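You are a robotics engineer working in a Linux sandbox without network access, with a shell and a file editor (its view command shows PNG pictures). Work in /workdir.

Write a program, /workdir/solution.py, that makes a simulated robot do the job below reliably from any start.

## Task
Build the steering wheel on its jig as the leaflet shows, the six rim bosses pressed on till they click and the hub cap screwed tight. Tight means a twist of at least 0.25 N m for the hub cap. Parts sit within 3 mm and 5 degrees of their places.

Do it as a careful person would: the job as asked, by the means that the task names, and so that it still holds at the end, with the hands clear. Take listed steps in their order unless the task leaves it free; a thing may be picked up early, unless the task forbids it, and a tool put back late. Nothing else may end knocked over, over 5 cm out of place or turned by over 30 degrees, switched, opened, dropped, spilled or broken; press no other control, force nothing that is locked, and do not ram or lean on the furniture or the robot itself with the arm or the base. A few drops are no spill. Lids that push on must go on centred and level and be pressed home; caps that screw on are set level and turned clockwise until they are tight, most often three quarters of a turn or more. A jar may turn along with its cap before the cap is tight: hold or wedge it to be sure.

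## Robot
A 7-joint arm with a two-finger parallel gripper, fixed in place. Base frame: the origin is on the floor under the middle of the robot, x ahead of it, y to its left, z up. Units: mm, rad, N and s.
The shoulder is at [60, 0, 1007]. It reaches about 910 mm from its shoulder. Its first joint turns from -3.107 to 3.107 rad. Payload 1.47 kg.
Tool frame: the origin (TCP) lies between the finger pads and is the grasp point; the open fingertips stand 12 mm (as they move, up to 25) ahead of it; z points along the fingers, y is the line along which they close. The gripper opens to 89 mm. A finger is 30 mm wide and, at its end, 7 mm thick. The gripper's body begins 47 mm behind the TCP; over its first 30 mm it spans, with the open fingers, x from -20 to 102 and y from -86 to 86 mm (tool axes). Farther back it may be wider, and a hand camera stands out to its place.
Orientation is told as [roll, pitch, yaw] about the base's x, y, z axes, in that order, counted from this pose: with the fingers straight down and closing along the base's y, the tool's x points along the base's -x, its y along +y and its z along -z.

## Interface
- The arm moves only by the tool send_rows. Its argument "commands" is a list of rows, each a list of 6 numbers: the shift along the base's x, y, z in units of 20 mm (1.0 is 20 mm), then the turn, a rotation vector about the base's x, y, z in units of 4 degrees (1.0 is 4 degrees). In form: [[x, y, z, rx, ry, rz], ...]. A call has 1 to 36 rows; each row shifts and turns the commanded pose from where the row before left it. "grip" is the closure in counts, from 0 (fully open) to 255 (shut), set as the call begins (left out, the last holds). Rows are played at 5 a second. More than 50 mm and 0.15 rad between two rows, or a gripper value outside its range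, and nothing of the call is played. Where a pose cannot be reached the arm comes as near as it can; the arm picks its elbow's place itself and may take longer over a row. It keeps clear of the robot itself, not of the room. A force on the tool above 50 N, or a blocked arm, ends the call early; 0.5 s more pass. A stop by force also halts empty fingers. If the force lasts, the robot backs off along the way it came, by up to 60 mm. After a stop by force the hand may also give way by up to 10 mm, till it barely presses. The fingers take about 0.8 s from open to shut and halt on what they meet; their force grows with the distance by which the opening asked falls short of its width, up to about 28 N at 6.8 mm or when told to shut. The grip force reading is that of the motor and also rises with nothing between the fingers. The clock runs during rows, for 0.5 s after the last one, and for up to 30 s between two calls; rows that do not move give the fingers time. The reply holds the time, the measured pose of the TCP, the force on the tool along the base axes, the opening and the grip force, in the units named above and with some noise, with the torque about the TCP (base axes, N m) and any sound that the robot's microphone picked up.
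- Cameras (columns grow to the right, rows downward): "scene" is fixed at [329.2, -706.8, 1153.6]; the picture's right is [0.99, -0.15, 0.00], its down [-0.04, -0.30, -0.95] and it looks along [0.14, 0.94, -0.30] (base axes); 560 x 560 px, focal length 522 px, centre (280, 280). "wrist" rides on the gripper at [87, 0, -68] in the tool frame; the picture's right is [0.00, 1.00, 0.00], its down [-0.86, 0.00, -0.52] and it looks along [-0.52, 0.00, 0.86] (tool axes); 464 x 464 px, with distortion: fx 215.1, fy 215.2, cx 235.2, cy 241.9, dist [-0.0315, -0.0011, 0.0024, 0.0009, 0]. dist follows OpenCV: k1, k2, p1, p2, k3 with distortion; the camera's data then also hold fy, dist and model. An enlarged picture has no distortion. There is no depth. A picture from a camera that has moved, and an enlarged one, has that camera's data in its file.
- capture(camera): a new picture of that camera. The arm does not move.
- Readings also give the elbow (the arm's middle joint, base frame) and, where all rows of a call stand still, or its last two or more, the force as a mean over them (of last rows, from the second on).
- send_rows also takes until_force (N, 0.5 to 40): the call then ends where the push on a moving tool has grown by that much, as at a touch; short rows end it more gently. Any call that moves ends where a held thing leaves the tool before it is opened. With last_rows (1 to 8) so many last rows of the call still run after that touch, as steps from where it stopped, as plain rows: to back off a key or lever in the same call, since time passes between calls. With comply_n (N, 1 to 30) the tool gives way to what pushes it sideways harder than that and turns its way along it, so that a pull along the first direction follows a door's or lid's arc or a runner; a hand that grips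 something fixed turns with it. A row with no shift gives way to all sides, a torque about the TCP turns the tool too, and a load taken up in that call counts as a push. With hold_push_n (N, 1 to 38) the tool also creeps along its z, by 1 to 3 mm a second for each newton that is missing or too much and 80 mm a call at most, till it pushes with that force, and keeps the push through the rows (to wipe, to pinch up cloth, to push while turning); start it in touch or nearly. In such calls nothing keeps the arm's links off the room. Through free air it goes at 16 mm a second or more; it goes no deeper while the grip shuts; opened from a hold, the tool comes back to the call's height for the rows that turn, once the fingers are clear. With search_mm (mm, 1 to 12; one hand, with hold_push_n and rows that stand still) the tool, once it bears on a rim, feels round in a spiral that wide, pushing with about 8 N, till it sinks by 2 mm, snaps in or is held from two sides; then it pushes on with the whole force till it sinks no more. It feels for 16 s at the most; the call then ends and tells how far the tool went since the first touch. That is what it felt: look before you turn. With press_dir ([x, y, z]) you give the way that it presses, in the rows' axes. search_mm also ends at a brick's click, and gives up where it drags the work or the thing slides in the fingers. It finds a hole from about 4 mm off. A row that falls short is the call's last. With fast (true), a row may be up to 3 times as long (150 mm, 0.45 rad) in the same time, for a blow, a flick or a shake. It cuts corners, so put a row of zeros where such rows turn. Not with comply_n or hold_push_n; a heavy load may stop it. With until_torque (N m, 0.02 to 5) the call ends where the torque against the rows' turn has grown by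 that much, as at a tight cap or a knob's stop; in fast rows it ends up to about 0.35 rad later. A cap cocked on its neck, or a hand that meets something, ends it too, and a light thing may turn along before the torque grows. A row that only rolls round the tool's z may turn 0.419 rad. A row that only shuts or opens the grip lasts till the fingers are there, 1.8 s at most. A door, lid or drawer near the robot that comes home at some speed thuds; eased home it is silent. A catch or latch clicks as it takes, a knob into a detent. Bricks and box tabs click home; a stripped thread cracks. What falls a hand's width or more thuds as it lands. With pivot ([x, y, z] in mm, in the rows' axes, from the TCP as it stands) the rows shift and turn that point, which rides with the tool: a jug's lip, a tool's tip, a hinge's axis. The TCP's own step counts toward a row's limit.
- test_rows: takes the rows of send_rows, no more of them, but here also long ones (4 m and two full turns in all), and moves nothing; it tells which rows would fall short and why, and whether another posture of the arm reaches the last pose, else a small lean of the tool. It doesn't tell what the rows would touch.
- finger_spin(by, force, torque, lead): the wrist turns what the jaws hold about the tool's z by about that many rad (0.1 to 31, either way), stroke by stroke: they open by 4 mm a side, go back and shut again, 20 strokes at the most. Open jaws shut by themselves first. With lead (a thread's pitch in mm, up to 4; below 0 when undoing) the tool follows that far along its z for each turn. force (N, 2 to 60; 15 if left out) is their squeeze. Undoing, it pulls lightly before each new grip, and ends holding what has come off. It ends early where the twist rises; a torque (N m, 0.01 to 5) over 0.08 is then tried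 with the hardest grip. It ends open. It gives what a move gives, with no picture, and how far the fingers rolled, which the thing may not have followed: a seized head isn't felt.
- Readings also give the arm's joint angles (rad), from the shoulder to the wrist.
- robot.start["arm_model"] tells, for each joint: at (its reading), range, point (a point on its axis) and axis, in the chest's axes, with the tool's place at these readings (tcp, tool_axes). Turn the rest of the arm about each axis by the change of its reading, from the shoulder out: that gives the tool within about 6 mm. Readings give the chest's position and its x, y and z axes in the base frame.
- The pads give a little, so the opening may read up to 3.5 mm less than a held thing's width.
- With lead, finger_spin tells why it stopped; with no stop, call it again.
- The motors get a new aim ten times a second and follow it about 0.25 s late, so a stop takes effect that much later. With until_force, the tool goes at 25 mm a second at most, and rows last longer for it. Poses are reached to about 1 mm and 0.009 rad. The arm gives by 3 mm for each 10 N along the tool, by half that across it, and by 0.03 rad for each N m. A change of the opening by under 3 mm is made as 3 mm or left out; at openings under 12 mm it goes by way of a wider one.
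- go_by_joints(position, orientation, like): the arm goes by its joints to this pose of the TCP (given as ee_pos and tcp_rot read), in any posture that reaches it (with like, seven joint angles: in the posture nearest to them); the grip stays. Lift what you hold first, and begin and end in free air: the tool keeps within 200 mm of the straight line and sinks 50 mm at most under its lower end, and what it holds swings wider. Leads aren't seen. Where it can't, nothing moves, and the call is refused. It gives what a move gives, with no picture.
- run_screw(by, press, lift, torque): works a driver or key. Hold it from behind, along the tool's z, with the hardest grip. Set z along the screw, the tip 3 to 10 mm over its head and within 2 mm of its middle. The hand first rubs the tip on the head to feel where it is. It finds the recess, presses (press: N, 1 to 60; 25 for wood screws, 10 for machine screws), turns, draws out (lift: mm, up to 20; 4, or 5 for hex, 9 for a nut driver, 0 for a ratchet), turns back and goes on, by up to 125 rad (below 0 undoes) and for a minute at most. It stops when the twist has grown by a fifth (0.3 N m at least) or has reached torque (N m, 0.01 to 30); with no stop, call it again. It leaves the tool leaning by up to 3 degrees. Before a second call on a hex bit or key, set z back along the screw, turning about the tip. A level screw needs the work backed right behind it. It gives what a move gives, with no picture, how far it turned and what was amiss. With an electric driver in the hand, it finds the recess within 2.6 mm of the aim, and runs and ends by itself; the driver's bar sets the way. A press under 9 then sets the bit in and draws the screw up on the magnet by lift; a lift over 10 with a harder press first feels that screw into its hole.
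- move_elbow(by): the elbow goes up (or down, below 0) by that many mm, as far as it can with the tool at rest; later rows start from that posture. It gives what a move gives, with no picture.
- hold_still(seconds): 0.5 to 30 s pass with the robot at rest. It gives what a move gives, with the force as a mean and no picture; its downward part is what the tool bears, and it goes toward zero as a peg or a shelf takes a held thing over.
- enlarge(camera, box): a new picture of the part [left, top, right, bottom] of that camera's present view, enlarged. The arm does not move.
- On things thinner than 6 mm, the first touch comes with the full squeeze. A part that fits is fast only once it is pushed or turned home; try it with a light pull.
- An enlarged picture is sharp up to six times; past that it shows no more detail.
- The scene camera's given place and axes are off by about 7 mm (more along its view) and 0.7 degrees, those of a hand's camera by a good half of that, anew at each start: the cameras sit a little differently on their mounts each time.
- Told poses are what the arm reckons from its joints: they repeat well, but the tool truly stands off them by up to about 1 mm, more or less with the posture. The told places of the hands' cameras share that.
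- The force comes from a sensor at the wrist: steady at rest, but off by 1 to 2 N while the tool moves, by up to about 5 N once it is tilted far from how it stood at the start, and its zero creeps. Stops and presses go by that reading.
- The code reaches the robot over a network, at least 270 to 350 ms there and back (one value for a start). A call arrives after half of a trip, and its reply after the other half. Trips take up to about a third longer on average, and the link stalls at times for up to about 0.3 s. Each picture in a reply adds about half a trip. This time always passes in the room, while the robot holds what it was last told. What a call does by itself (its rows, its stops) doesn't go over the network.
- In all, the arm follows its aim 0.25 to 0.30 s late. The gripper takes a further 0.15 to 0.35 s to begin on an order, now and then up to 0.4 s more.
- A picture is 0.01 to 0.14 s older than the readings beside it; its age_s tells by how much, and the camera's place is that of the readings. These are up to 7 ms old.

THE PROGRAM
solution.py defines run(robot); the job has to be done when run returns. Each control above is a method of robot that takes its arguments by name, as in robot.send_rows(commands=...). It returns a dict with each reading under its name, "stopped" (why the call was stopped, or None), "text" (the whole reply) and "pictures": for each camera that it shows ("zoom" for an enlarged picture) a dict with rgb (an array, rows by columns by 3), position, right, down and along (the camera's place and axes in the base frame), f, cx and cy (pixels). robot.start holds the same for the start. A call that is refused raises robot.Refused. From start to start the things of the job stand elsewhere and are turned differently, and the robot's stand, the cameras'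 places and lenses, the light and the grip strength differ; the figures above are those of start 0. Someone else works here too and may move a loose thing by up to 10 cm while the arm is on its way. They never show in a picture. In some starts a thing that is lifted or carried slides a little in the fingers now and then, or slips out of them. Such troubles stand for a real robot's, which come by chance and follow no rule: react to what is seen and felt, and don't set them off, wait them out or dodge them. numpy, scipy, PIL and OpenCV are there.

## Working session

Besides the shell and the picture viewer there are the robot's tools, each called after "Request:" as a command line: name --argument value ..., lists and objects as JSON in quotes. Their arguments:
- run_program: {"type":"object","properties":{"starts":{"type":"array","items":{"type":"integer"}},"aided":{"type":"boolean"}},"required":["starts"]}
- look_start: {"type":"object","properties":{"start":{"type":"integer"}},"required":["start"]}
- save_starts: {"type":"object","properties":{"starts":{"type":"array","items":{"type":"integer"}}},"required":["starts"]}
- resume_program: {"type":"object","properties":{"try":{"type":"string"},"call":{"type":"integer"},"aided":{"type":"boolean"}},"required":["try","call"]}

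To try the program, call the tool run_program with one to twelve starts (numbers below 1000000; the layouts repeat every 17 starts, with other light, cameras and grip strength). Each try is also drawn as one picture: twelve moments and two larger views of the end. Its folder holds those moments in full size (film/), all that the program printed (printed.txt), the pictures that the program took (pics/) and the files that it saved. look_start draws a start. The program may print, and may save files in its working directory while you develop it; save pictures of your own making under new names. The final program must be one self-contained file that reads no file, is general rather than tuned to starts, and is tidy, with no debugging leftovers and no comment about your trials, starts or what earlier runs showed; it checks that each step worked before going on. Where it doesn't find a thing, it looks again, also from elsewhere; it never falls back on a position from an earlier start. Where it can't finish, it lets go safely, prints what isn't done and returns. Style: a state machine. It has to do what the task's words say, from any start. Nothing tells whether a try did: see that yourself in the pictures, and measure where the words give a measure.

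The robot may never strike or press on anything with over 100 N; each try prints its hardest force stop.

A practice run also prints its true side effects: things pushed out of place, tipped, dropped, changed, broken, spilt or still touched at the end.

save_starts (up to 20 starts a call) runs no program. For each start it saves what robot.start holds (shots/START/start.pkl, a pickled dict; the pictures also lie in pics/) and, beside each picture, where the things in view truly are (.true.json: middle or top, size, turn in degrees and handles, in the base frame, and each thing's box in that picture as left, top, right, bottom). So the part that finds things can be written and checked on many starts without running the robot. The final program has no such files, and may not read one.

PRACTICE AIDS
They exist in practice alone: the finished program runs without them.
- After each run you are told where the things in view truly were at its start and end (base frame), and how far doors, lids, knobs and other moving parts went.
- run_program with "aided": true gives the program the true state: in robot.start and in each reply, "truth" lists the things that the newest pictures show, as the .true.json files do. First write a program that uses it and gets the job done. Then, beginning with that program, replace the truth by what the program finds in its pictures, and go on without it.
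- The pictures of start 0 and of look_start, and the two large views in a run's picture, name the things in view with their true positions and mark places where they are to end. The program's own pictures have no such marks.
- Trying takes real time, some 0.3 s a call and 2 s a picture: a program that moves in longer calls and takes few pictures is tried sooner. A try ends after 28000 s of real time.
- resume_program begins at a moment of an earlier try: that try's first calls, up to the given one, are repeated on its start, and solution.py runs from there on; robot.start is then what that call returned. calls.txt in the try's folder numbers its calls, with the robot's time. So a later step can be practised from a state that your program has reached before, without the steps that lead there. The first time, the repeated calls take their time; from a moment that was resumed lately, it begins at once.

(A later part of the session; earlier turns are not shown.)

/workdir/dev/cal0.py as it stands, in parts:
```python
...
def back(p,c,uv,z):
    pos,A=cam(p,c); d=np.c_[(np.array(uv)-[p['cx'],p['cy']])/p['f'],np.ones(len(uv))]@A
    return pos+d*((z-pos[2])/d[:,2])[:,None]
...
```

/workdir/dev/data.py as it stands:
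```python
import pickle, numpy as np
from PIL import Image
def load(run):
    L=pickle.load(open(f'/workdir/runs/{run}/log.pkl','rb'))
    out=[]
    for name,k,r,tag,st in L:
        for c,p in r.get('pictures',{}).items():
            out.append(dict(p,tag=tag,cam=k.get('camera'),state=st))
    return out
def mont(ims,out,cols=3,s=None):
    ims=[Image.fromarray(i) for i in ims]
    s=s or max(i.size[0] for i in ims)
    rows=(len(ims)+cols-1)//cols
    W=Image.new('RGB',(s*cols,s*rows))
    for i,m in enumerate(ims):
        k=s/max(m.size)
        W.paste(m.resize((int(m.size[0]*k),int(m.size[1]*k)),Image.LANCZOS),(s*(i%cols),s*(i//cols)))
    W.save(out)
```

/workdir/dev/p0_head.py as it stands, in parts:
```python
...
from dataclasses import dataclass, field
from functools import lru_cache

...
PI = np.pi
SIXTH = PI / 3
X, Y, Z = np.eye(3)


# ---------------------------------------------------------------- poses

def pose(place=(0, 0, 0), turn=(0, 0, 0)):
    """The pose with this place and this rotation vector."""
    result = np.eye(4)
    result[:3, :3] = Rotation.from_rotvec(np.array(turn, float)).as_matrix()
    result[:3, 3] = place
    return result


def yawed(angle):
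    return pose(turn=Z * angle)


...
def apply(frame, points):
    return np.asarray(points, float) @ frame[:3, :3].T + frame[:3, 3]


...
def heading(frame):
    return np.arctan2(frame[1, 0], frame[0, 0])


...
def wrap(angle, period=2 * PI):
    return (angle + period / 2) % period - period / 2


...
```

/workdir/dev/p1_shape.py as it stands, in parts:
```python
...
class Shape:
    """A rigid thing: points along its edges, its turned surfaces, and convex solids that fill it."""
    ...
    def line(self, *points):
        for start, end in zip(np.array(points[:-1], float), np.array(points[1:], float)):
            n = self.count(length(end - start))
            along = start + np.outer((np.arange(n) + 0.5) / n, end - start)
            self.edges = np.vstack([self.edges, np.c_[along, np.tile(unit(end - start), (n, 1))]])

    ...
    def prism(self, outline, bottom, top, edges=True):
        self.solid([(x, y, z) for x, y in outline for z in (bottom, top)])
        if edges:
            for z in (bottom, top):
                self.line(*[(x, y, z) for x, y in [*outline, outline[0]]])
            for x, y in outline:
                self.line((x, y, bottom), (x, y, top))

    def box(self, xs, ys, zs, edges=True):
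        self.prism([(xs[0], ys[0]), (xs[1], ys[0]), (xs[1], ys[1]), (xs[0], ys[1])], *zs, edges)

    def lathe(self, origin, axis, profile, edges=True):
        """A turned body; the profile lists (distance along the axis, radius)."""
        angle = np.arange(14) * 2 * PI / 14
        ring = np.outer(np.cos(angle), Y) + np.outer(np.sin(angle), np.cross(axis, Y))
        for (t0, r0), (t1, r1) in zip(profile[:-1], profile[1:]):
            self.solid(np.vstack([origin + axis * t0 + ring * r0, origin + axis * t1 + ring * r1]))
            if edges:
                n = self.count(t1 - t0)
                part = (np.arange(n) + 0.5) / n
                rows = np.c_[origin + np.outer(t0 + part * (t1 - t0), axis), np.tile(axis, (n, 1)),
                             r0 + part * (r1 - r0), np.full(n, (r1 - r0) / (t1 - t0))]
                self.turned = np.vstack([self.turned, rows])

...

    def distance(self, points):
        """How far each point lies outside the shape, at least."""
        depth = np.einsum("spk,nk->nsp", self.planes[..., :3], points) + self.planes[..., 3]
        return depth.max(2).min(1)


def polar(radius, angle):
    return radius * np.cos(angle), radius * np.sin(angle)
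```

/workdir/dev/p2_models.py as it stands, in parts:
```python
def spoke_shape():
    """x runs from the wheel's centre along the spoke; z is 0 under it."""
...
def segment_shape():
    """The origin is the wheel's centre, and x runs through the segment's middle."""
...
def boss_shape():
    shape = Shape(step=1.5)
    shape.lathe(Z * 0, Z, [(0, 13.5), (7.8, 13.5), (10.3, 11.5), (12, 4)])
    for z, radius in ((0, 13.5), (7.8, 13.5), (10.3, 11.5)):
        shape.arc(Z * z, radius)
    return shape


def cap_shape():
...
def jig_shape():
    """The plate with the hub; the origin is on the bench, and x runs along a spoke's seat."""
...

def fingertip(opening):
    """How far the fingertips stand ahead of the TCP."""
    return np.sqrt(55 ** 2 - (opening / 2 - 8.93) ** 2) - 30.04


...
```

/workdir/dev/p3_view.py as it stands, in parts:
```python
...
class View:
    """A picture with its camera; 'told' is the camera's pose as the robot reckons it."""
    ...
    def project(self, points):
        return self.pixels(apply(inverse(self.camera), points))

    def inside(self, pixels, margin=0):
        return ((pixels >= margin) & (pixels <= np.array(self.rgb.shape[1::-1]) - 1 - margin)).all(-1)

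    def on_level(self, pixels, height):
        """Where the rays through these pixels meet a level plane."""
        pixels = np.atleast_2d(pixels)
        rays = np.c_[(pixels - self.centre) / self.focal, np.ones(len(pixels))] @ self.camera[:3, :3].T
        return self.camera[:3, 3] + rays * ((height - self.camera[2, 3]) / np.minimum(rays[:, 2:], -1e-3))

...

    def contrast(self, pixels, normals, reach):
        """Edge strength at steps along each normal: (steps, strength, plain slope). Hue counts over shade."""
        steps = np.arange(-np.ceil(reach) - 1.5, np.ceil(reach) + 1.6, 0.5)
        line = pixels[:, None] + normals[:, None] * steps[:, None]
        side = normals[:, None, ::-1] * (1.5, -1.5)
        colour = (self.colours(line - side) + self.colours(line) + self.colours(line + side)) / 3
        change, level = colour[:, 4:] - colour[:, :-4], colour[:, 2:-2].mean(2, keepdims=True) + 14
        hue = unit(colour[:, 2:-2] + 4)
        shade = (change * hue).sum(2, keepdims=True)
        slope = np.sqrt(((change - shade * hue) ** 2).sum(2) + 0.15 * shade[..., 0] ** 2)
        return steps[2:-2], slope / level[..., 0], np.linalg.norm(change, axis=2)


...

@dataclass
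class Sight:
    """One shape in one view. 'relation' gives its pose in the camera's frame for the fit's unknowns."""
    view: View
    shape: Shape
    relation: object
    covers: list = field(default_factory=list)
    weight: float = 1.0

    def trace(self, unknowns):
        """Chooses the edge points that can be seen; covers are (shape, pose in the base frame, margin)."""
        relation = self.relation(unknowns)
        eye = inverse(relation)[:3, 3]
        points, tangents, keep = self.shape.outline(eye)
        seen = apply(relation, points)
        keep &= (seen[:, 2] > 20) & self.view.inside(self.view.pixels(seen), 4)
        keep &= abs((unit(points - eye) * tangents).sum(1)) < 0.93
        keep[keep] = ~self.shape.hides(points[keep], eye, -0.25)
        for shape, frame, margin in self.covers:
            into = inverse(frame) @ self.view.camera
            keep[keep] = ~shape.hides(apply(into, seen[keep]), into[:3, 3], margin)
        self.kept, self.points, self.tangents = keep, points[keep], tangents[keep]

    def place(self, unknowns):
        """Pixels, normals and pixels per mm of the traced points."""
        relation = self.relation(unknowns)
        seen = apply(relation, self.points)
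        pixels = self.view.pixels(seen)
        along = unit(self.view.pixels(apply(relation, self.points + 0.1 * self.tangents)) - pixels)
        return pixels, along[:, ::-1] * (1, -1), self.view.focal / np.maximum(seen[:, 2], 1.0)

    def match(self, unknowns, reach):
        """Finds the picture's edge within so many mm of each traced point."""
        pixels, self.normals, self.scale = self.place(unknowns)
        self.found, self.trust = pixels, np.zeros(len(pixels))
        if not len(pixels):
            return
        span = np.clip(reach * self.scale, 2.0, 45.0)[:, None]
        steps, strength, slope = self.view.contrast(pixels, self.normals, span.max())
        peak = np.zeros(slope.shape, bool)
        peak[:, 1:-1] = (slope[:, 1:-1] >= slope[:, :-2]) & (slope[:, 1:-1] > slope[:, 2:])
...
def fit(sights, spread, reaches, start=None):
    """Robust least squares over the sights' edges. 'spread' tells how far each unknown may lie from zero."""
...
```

View /tmp/wrist.png

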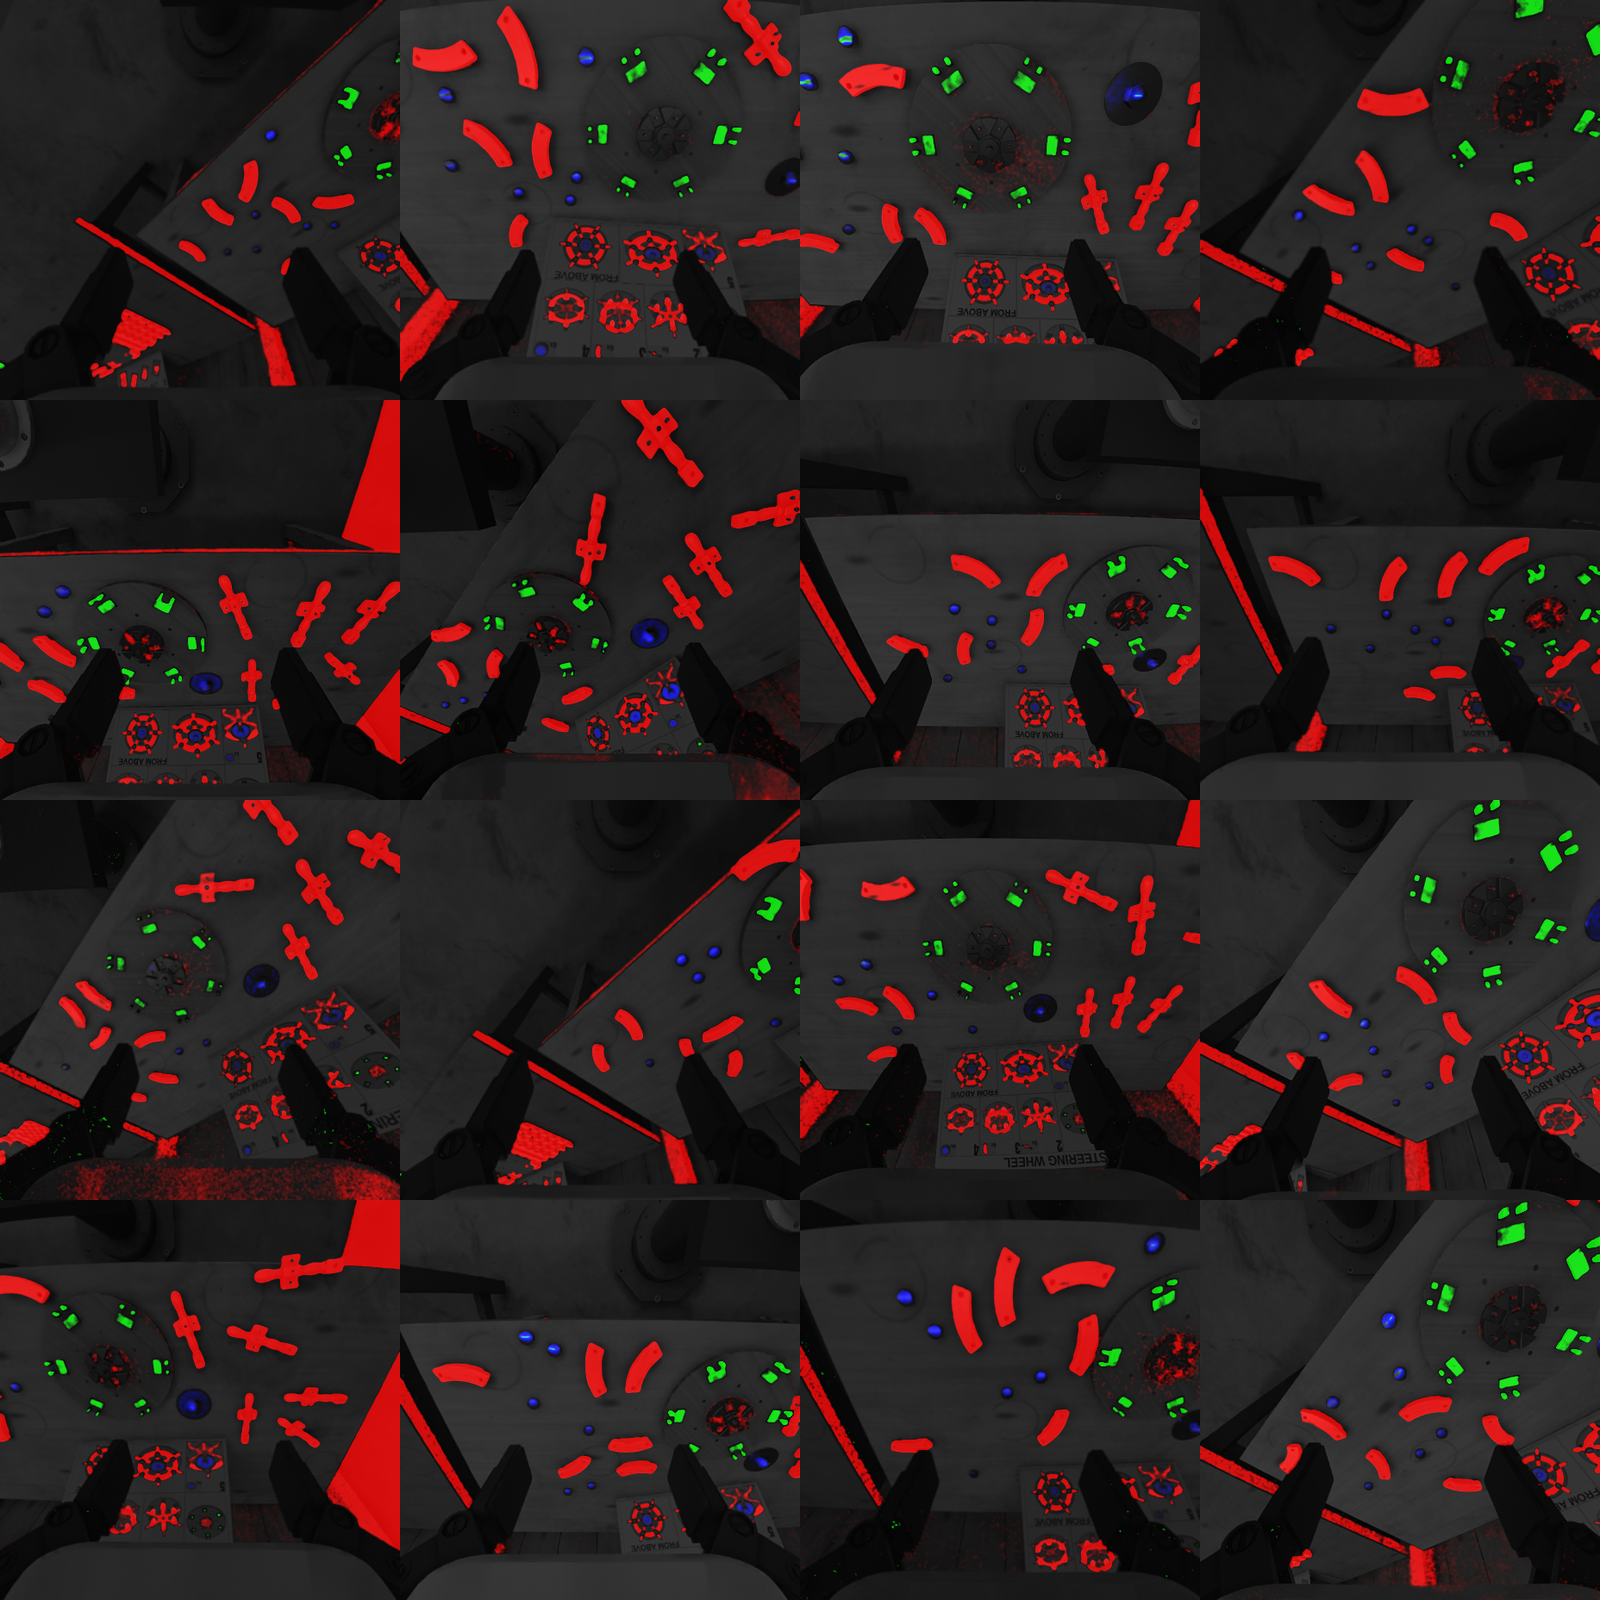

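View /tmp/b.png

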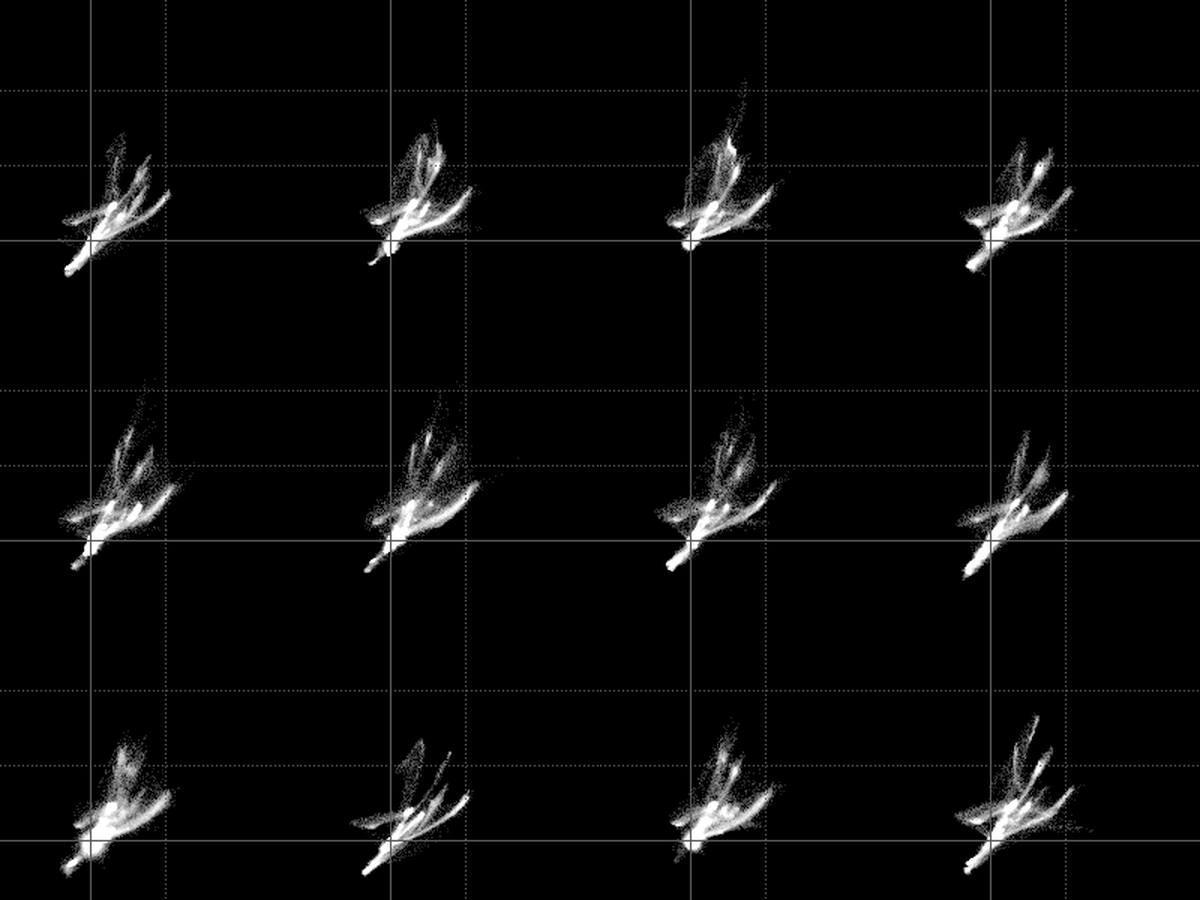

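```bash
cd /workdir/dev; cat > /tmp/l.py <<'E'
import sys; sys.path.insert(0,'/workdir/dev')
PLATE_TOP=12
for f in ('p0_head','p1_shape','p2_models','p3_view'): exec(open(f'/workdir/dev/{f}.py').read())
from data import *
from scipy.optimize import least_squares
np.set_printoptions(suppress=True,precision=3)
C=pose((-3.08,1.15,7.9),(0.006,0.001,0.002))
D=[p for p in load('007_start0') if p['tag']=='survey']
V=[View(p) for p in D]
for v in V: v.camera=v.told@C
def rect(W,H,l):
    s=Shape(6.0); up=np.array([np.sin(l),0,np.cos(l)])
    s.line(Y*W/2,Y*W/2+up*H,-Y*W/2+up*H,-Y*W/2,Y*W/2); return s
# corners clicked in the first survey picture: bottom left/right, top left/right
v=V[0]
px=np.array([[111,263.5],[285,273.5],[299.5,434.5]])
def corners(x):
    T=pose((x[0],x[1],740),Z*x[2]); up=np.array([np.sin(x[5]),0,np.cos(x[5])])
    return apply(T,[-Y*x[3]/2,Y*x[3]/2,Y*x[3]/2+up*x[4]])
r=least_squares(lambda x:(v.project(corners(x))-px).ravel(),[588,517,0.83,420,297,0.45]); print(r.x,np.degrees(r.x[5]),r.fun)
x=r.x
T=pose((x[0],x[1],740),Z*x[2]); up=np.array([np.sin(x[5]),0,np.cos(x[5])])
g=np.stack(np.meshgrid(np.arange(250,-250,-0.5),np.arange(330,-20,-0.5)),-1)
P=apply(T,g[...,:1]*Y+g[...,1:]*up)
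s0=pickle.load(open('/workdir/shots/0/start.pkl','rb'))
out=[]
for v in (V[0],View(s0['pictures']['scene'])):
    q=v.project(P).astype(np.float32); im=cv2.remap(v.rgb,q[...,0],q[...,1],cv2.INTER_CUBIC)
    for a in range(0,1000,100): im[:,a]=(0,0,255)
    for a in range(60,700,100): im[a]=(0,0,255)
    out.append(im)
Image.fromarray(np.vstack(out)).save('/tmp/a.png')
E
python /tmp/l.py
```

```text
[590.299 514.609   0.823 434.737 304.71    0.542] 31.054539460288918 [ 0.  0. -0.  0.  0. -0.]
```

View /tmp/a.png

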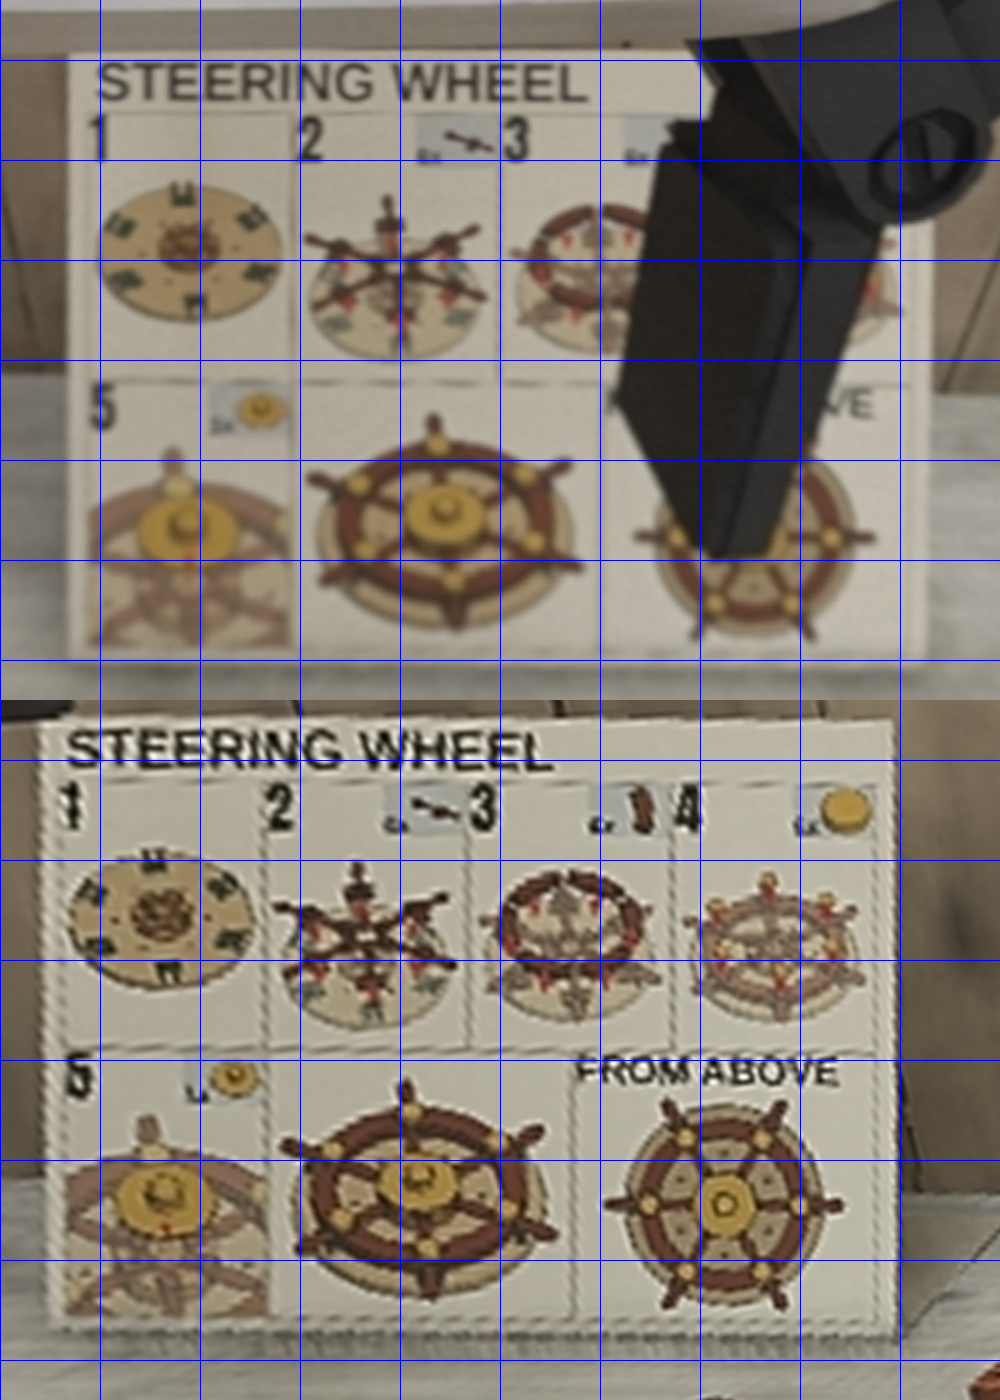

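```bash
cd /workdir/dev; python - <<'E'
s=open('p0_head.py').read()
s=s.replace("from functools import lru_cache","from enum import Enum, auto\nfrom functools import cached_property, lru_cache")
s=s.replace("X, Y, Z = np.eye(3)\n","""X, Y, Z = np.eye(3)

BENCH_GUESS = 740.0     # a workbench's height, for the first look only; it is then felt
PLATE_TOP = 12.0        # the jig's plate over the bench
SHOULDER = np.array([60.0, 0.0, 1007.0])
""")
open('p0_head.py','w').write(s)

s=open('p1_shape.py').read()
s=s.replace('''    def distance(self, points):
        """How far each point lies outside the shape, at least."""
        depth = np.einsum("spk,nk->nsp", self.planes[..., :3], points) + self.planes[..., 3]
        return depth.max(2).min(1)
''','''    def clearance(self, points, enough=30.0):
        """How far, at least, the nearest of the points lies outside the shape."""
        apart = np.linalg.norm(points[:, None] - self.spheres[:, :3], axis=2) - self.spheres[:, 3]
        point, solid = np.nonzero(apart < enough)
        planes = self.planes[solid]
        outside = np.einsum("mpk,mk->mp", planes[..., :3], points[point]) + planes[..., 3]
        return float(np.maximum(outside.max(1), apart[point, solid]).min(initial=enough))

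    @cached_property
    def skin(self):
        """Points all over the finished shape."""
        centre, axis, radius = self.turned[:, :3], self.turned[:, 3:6], self.turned[:, 6:7]
        rings = [centre + radius * (np.cos(a) * Y + np.sin(a) * np.cross(axis, Y)) for a in np.arange(12) * PI / 6]
        return np.vstack([self.edges[:, :3], *rings, *self.corners])

    @cached_property
    def hull(self):
        corners = np.vstack(self.corners)
        return corners[ConvexHull(corners).vertices]
''')
s=s.replace('''def polar(radius, angle):
    return radius * np.cos(angle), radius * np.sin(angle)
''','''def polar(radius, angle):
    return radius * np.cos(angle), radius * np.sin(angle)


def ring(radius, height, count, start=0.0):
    return [(*polar(radius, start + 2 * PI * k / count), height) for k in range(count)]
''')
s=s.replace("ring = np.outer(np.cos(angle), Y)","circle = np.outer(np.cos(angle), Y)").replace("+ ring * r0","+ circle * r0").replace("+ ring * r1","+ circle * r1")
open('p1_shape.py','w').write(s)

s=open('p2_models.py').read()
i=s.index('def fingertip')
s=s[:i]+'''def on_leaflet(left, up):
    """A point of the leaflet's face; the origin is the middle of its foot, and x runs toward its back."""
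    return up * np.sin(0.53), left, up * np.cos(0.53)


def leaflet_shape():
    """The leaning leaflet with the room behind it, where its stand is."""
    shape = Shape(step=8.0)
    face = [on_leaflet(left, up) for left, up in ((216, 0), (216, 305), (-216, 305), (-216, 0))]
    shape.line(*face, face[0])
    shape.solid(face + [(200, left, 0) for left in (216, -216)])
    return shape


def fingertip(opening):
    """How far the fingertips stand ahead of the TCP."""
    return np.sqrt(55 ** 2 - (opening / 2 - 8.93) ** 2) - 30.04


@lru_cache(maxsize=None)
def hand_shape(opening):
    """The gripper in the tool frame, for an opening in whole mm."""
    shape, tip, half = Shape(step=6.0), fingertip(opening), opening / 2
    for side in (1, -1):
        shape.box((-15, 15), (side * half, side * (half + 6.5)), (tip - 38, tip))
        shape.box((-9.5, 9.5), (side * (half + 6.5), side * (half + 13)), (tip - 38, tip - 7))
    shape.step = 25.0
    for side in (1, -1):
        knuckle = [(x, side * y) for x, y in ((-15, half), (15, half), (19, half + 34), (-19, half + 34))]
        shape.prism(knuckle, tip - 56, tip - 38)
        shape.box((-20, 20), (side * half, side * (half + 42)), (-77, tip - 56))
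    shape.box((-38, 38), (-62, 62), (-190, -62))
    return shape


@lru_cache(maxsize=None)
def hand_points(opening):
    """Points on the gripper, its camera and the box on its back."""
    fittings = Shape(step=20.0)
    fittings.box((55, 104), (-30, 30), (-105, -47))
    fittings.box((-80, -38), (-30, 30), (-175, -115))
    return np.vstack([hand_shape(opening).skin, fittings.skin])


JIG, LEAFLET = jig_shape(), leaflet_shape()
'''
open('p2_models.py','w').write(s)

s=open('p3_view.py').read()
s=s.replace('''    def contrast(self, pixels, normals, reach):''','''    @cached_property
    def classes(self):
        """How much each pixel looks like each material, from 0 to 1. The grey bench sets the white."""
        level = np.log(self.smooth + 6)
        tint = level[..., ::2] - level[..., 1:2]
        bright = tint[(level[..., 1] >= np.percentile(level[..., 1], 60)) & (abs(tint).max(2) < 0.2)]
        white = np.zeros(2)
        for width in (0.3, 0.08, 0.08, 0.08):
            near = bright[np.linalg.norm(bright - white, axis=1) < width]
            white = np.median(near, axis=0) if len(near) else white
        red, blue = np.moveaxis(tint - white, 2, 0)
        margins = {"wood": ((red + 0.75 * blue) / 0.08, (red - 0.08) / 0.1),
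                   "brass": ((-0.5 * blue - red - 0.02) / 0.05, (-blue - 0.15) / 0.1),
                   "green": ((-red - 0.2 * blue - 0.02) / 0.06, (0.06 - blue) / 0.06, (blue + 0.3) / 0.1),
                   "plywood": ((red - 0.05) / 0.05, (-blue - red) / 0.04)}
        return {name: np.clip(np.min(each, axis=0), 0, 1) for name, each in margins.items()}

    def shows(self, material, points):
        pixels = self.project(points)
        seen = self.inside(pixels)
        columns, rows = np.moveaxis((pixels * seen[..., None] + 0.5).astype(int), -1, 0)
        return self.classes[material][rows, columns] * seen

    def contrast(self, pixels, normals, reach):''')
s+='''

@dataclass
class Pattern:
    """Where a thing shows which material: probes are (material, weight, points), and the first point is the anchor."""
    probes: list
    turns: np.ndarray
    cell: float = 4.0

    def spot(self, view, level, least=0.55):
        """The poses on a level plane at which the view shows this pattern, with their scores, the best first."""
        material, anchor = self.probes[0][0], np.array(self.probes[0][2][0], float)
        rows, columns = np.nonzero(view.classes[material] > 0.4)
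        seeds = view.on_level(np.c_[columns, rows], level + anchor[2])
        seeds = seeds[np.linalg.norm((seeds - SHOULDER)[:, :2], axis=1) < 1100]
        seeds = seeds[np.unique(np.round(seeds / self.cell), axis=0, return_index=True)[1]]
        scores = np.zeros((len(self.turns), len(seeds)))
        for score, turn in zip(scores, self.turns):
            alive = np.arange(len(seeds))
            for index, (material, weight, points) in enumerate(self.probes):
                spots = seeds[alive, None] + apply(yawed(turn), points - anchor)
                score[alive] += weight * view.shows(material, spots).mean(1)
                alive = alive[score[alive] + sum(max(w, 0) for _, w, _ in self.probes[index + 1:]) >= least]
        found = []
        while scores.size and scores.max() >= least and len(found) < 40:
            turn, seed = np.unravel_index(scores.argmax(), scores.shape)
            found.append((scores[turn, seed], pose(seeds[seed], Z * self.turns[turn]) @ pose(-anchor)))
            alike = abs(wrap(self.turns - self.turns[turn])) < 0.8
            scores[np.ix_(alike, np.linalg.norm(seeds - seeds[seed], axis=1) < 6 * self.cell)] = 0
        return found


def oval(left, up, width, height):
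    return [on_leaflet(left + width * x, up + height * y) for x, y, _ in ring(1, 0, 12, 0.26)]


ALL_ROUND = np.radians(np.arange(0, 360, 5))
JIG_PATTERN = Pattern([
    ("green", 0.5, ring(108, 17, 6) + ring(109, 17, 6, 0.09) + ring(109, 17, 6, -0.09)),
    ("plywood", 0.5, ring(75, 12, 6, 0.3) + ring(125, 12, 6, SIXTH / 2)),
    ("plywood", -0.5, ring(185, 6, 12))], ALL_ROUND, cell=6.0)
LEAFLET_PATTERN = Pattern([
    ("brass", 0.4, [on_leaflet(left + step, up) for left, up in ((27, 70), (156, 62), (-123, 60)) for step in (0, 9, -9)]),
    ("wood", 0.6, oval(24, 68, 51, 37) + oval(-124, 60, 39, 39)),
    ("wood", -0.6, oval(24, 68, 80, 62) + oval(-124, 60, 68, 66)),
    ("plywood", 0.01, [on_leaflet(155, 203)])], np.radians(np.arange(0, 360, 2)), cell=3.0)
'''
open('p3_view.py','w').write(s)
E
cat > p4_kinds.py <<'E'


# ---------------------------------------------------------------- the parts

@dataclass
class Site:
    """Where a part is gripped: the point of contact, the line of closing, and how low the fingertips go."""
    point: tuple
    angles: tuple
    width: float
    tip_height: float


@dataclass(eq=False)
class Kind:
    """A kind of part. Its first site is the one that it is fitted by; 'entry' is the depth of its fit."""
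    name: str
    shape: Shape
    pattern: Pattern
    sites: list
    seats: list
    entry: float
    round: bool = False

    @cached_property
    def middle(self):
        return (self.shape.hull.min(0) + self.shape.hull.max(0)) / 2

    @cached_property
    def size(self):
        return float(np.linalg.norm(self.shape.hull - self.middle, axis=1).max())


ACROSS, ALONG = (PI / 2, -PI / 2), (0.0, PI)
SPOKE = Kind(
    "spoke", spoke_shape(),
    Pattern([("wood", 0.65, [(x, 0, 12) for x in (98, 24, 42, 60, 68, 78, 90, 117, 130, 150, 160, 167)]),
             ("wood", 0.35, [(x, y, 8) for x in (99, 115) for y in (19, -19)]),
             ("wood", -1.0, [(x, y, 10) for x in (30, 55, 76, 138, 160) for y in (24, -24)]
              + [(4, 0, 10), (186, 0, 10), (107, 40, 4), (107, -40, 4)])], ALL_ROUND),
    [Site((68.5, 0, 10.1), ACROSS, 16.4, 3.0), Site((33, 0, 15), ACROSS, 18.0, 3.0),
     Site((155, 0, 10.1), ACROSS, 18.2, 3.0)],
    [pose(Z * 18, Z * k * SIXTH) for k in range(6)], entry=13.0)
SEGMENT = Kind(
    "rim segment", segment_shape(),
    Pattern([("wood", 1.0, [(108, 0, 12)] + [(*polar(r, a), 12) for r in (100, 116) for a in (-0.4, -0.2, 0, 0.2, 0.4)]),
             ("wood", -1.0, [(*polar(r, a), 10) for r in (78, 138) for a in (-0.35, 0, 0.35)]
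              + [(*polar(108, a), 12) for a in (-0.62, 0.62)])], ALL_ROUND),
    [Site((*polar(107.4, a), 14), (a, a + PI), 29.2, 4.0) for a in (0.0, 0.2, -0.2)],
    [pose(Z * 18, Z * (k + 0.5) * SIXTH) for k in range(6)], entry=11.0)
BOSS = Kind(
    "rim boss", boss_shape(),
    Pattern([("brass", 1.0, [(0, 0, 7)] + ring(7, 7, 6)), ("brass", -1.0, ring(25, 5, 8))], np.zeros(1), cell=2.5),
    [Site((0, 0, 6.5), tuple(np.arange(24) * PI / 12), 27.0, 1.5)],
    [pose((*polar(108, k * SIXTH), 38)) for k in range(6)], entry=6.0, round=True)
CAP = Kind(
    "hub cap", cap_shape(),
    Pattern([("brass", 1.0, [(0, 0, 10)] + ring(22, 3, 6) + ring(38, 2, 10)), ("brass", -1.0, ring(62, 2, 10))],
            np.radians([0.0])),
    [Site((0, 0, 12), tuple((np.arange(6) + 0.5) * SIXTH), 31.2, 5.5)],
    [pose(Z * 38)], entry=13.0, round=True)
KINDS = (SPOKE, SEGMENT, BOSS, CAP)
E
cat > /tmp/s.py <<'E'
import sys,time,json; sys.path.insert(0,'/workdir/dev')
for f in ('p0_head','p1_shape','p2_models','p3_view','p4_kinds'): exec(open(f'/workdir/dev/{f}.py').read())
from data import *
np.set_printoptions(suppress=True,precision=2)
out=[]
for i in range(17):
    s=pickle.load(open(f'/workdir/shots/{i}/start.pkl','rb'))
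    line=f'{i:2d} '
    for cam in ('scene','wrist'):
        v=View(s['pictures'][cam]); t=time.time()
        J=JIG_PATTERN.spot(v,740,0.4); L=LEAFLET_PATTERN.spot(v,740,0.4)
        d=lambda F:'-' if not F else '%.2f (%4.0f,%4.0f,%4.0f)'%(F[0][0],*F[0][1][:2,3],np.degrees(heading(F[0][1])))
        line+=f'{cam} J {d(J)} L {d(L)} {time.time()-t:.1f}s | '
    print(line)
    im=v.rgb.copy(); t=time.time()
    for k,c in zip(KINDS,[(0,255,0),(0,255,255),(0,0,255),(255,0,255)]):
        for sc,T in k.pattern.spot(v,740):
            for p in v.project(apply(T,k.shape.edges[::3,:3])): cv2.circle(im,tuple(int(a) for a in p+0.5),0,c)
            p=v.project(apply(T,k.middle)); cv2.putText(im,'%d'%(sc*100),(int(p[0])+8,int(p[1])),0,0.35,(255,255,0))
    if L:
        for p in v.project(apply(L[0][1],LEAFLET.edges[:,:3])): cv2.circle(im,tuple(int(a) for a in p+0.5),1,(255,0,0))
    out.append(im)
mont(out[:12],'/tmp/a.png',4,464)
E
python /tmp/s.py
```

```text
 0 scene J 1.00 ( 348, 369,-165) L 0.88 ( 601, 580,  50) 0.5s | wrist J 0.54 ( 350, 342,  15) L 0.42 ( 732, 420, 100) 0.2s | 
 1 scene J 0.96 ( 463,  75,  90) L 0.89 ( 707,  80,  -2) 0.5s | wrist J 0.96 ( 448,  52,  90) L 0.90 ( 658,  36,  -6) 0.4s | 
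 2 scene J 1.00 ( 457,  10,  30) L 0.83 ( 758, 148,   0) 0.4s | wrist J 1.00 ( 439,  -2, 150) L 0.76 ( 721, 102,   0) 0.4s | 
 3 scene J 0.99 ( 403, 300,  15) L 0.91 ( 615, 530,  48) 0.5s | wrist J 0.79 ( 389, 307,-165) L 0.41 ( 750, 441, 136) 0.3s | 
 4 scene J 0.99 ( 457, 134,  30) L 0.89 ( 728, 239,   4) 0.5s | wrist J 0.96 ( 438, 149,  30) L 0.89 ( 718, 231,   2) 0.7s | 
 5 scene J 0.98 ( 378, 297,  75) L 0.91 ( 606, 486,  50) 0.5s | wrist J 0.92 ( 375, 317,  15) L 0.90 ( 622, 483,  48) 0.6s | 
 6 scene J 0.95 ( 424, -10, -30) L 0.93 ( 698, -61,  -2) 0.5s | wrist J 0.96 ( 444,  -8,  30) L 0.41 ( 744,-233,  56) 0.4s | 
 7 scene J 0.93 ( 459, -67,  90) L 0.87 ( 760, -33,   2) 0.5s | wrist J 0.89 ( 433,-115, -30) L 0.42 ( 697,-214, -46) 0.4s | 
 8 scene J 0.98 ( 359, 363, -45) L 0.80 ( 515, 674,  40) 0.4s | wrist J 0.99 ( 347, 352, -45) L 0.80 ( 514, 615,  38) 0.4s | 
 9 scene J 0.92 ( 361, 359,-105) L 0.79 ( 500, 599,  48) 0.4s | wrist J - L - 0.1s | 
10 scene J 0.95 ( 437, 135,  90) L 0.89 ( 740, 223,   6) 0.4s | wrist J 0.96 ( 435, 147,  90) L 0.88 ( 734, 209,   6) 0.4s | 
11 scene J 1.00 ( 354, 346, -45) L 0.91 ( 523, 563,  50) 0.5s | wrist J 1.00 ( 354, 343,  75) L 0.64 ( 533, 540,  50) 0.4s | 
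12 scene J 0.96 ( 449, 164,  90) L 0.85 ( 685, 251,   2) 0.4s | wrist J 0.94 ( 439, 156,-150) L 0.63 ( 666, 213,   0) 0.4s | 
13 scene J 0.99 ( 439,  12,  30) L 0.91 ( 732,   5,  12) 0.4s | wrist J 0.96 ( 437, -15, 150) L - 0.4s | 
14 scene J 0.95 ( 444, 156, -30) L 0.86 ( 747, 117,   2) 0.5s | wrist J 0.62 ( 445, 147,-150) L - 0.4s | 
15 scene J 0.96 ( 356, 343, 135) L 0.93 ( 553, 582,  40) 0.5s | wrist J 0.99 ( 342, 349,-165) L 0.40 ( 605, 492, -36) 0.3s | 
16 scene J 0.95 ( 448, -45,  90) L 0.90 ( 742, -57,  -8) 0.5s | wrist J 0.98 ( 439,  -3, 150) L 0.58 ( 744, -35,  -6) 0.5s | 
```

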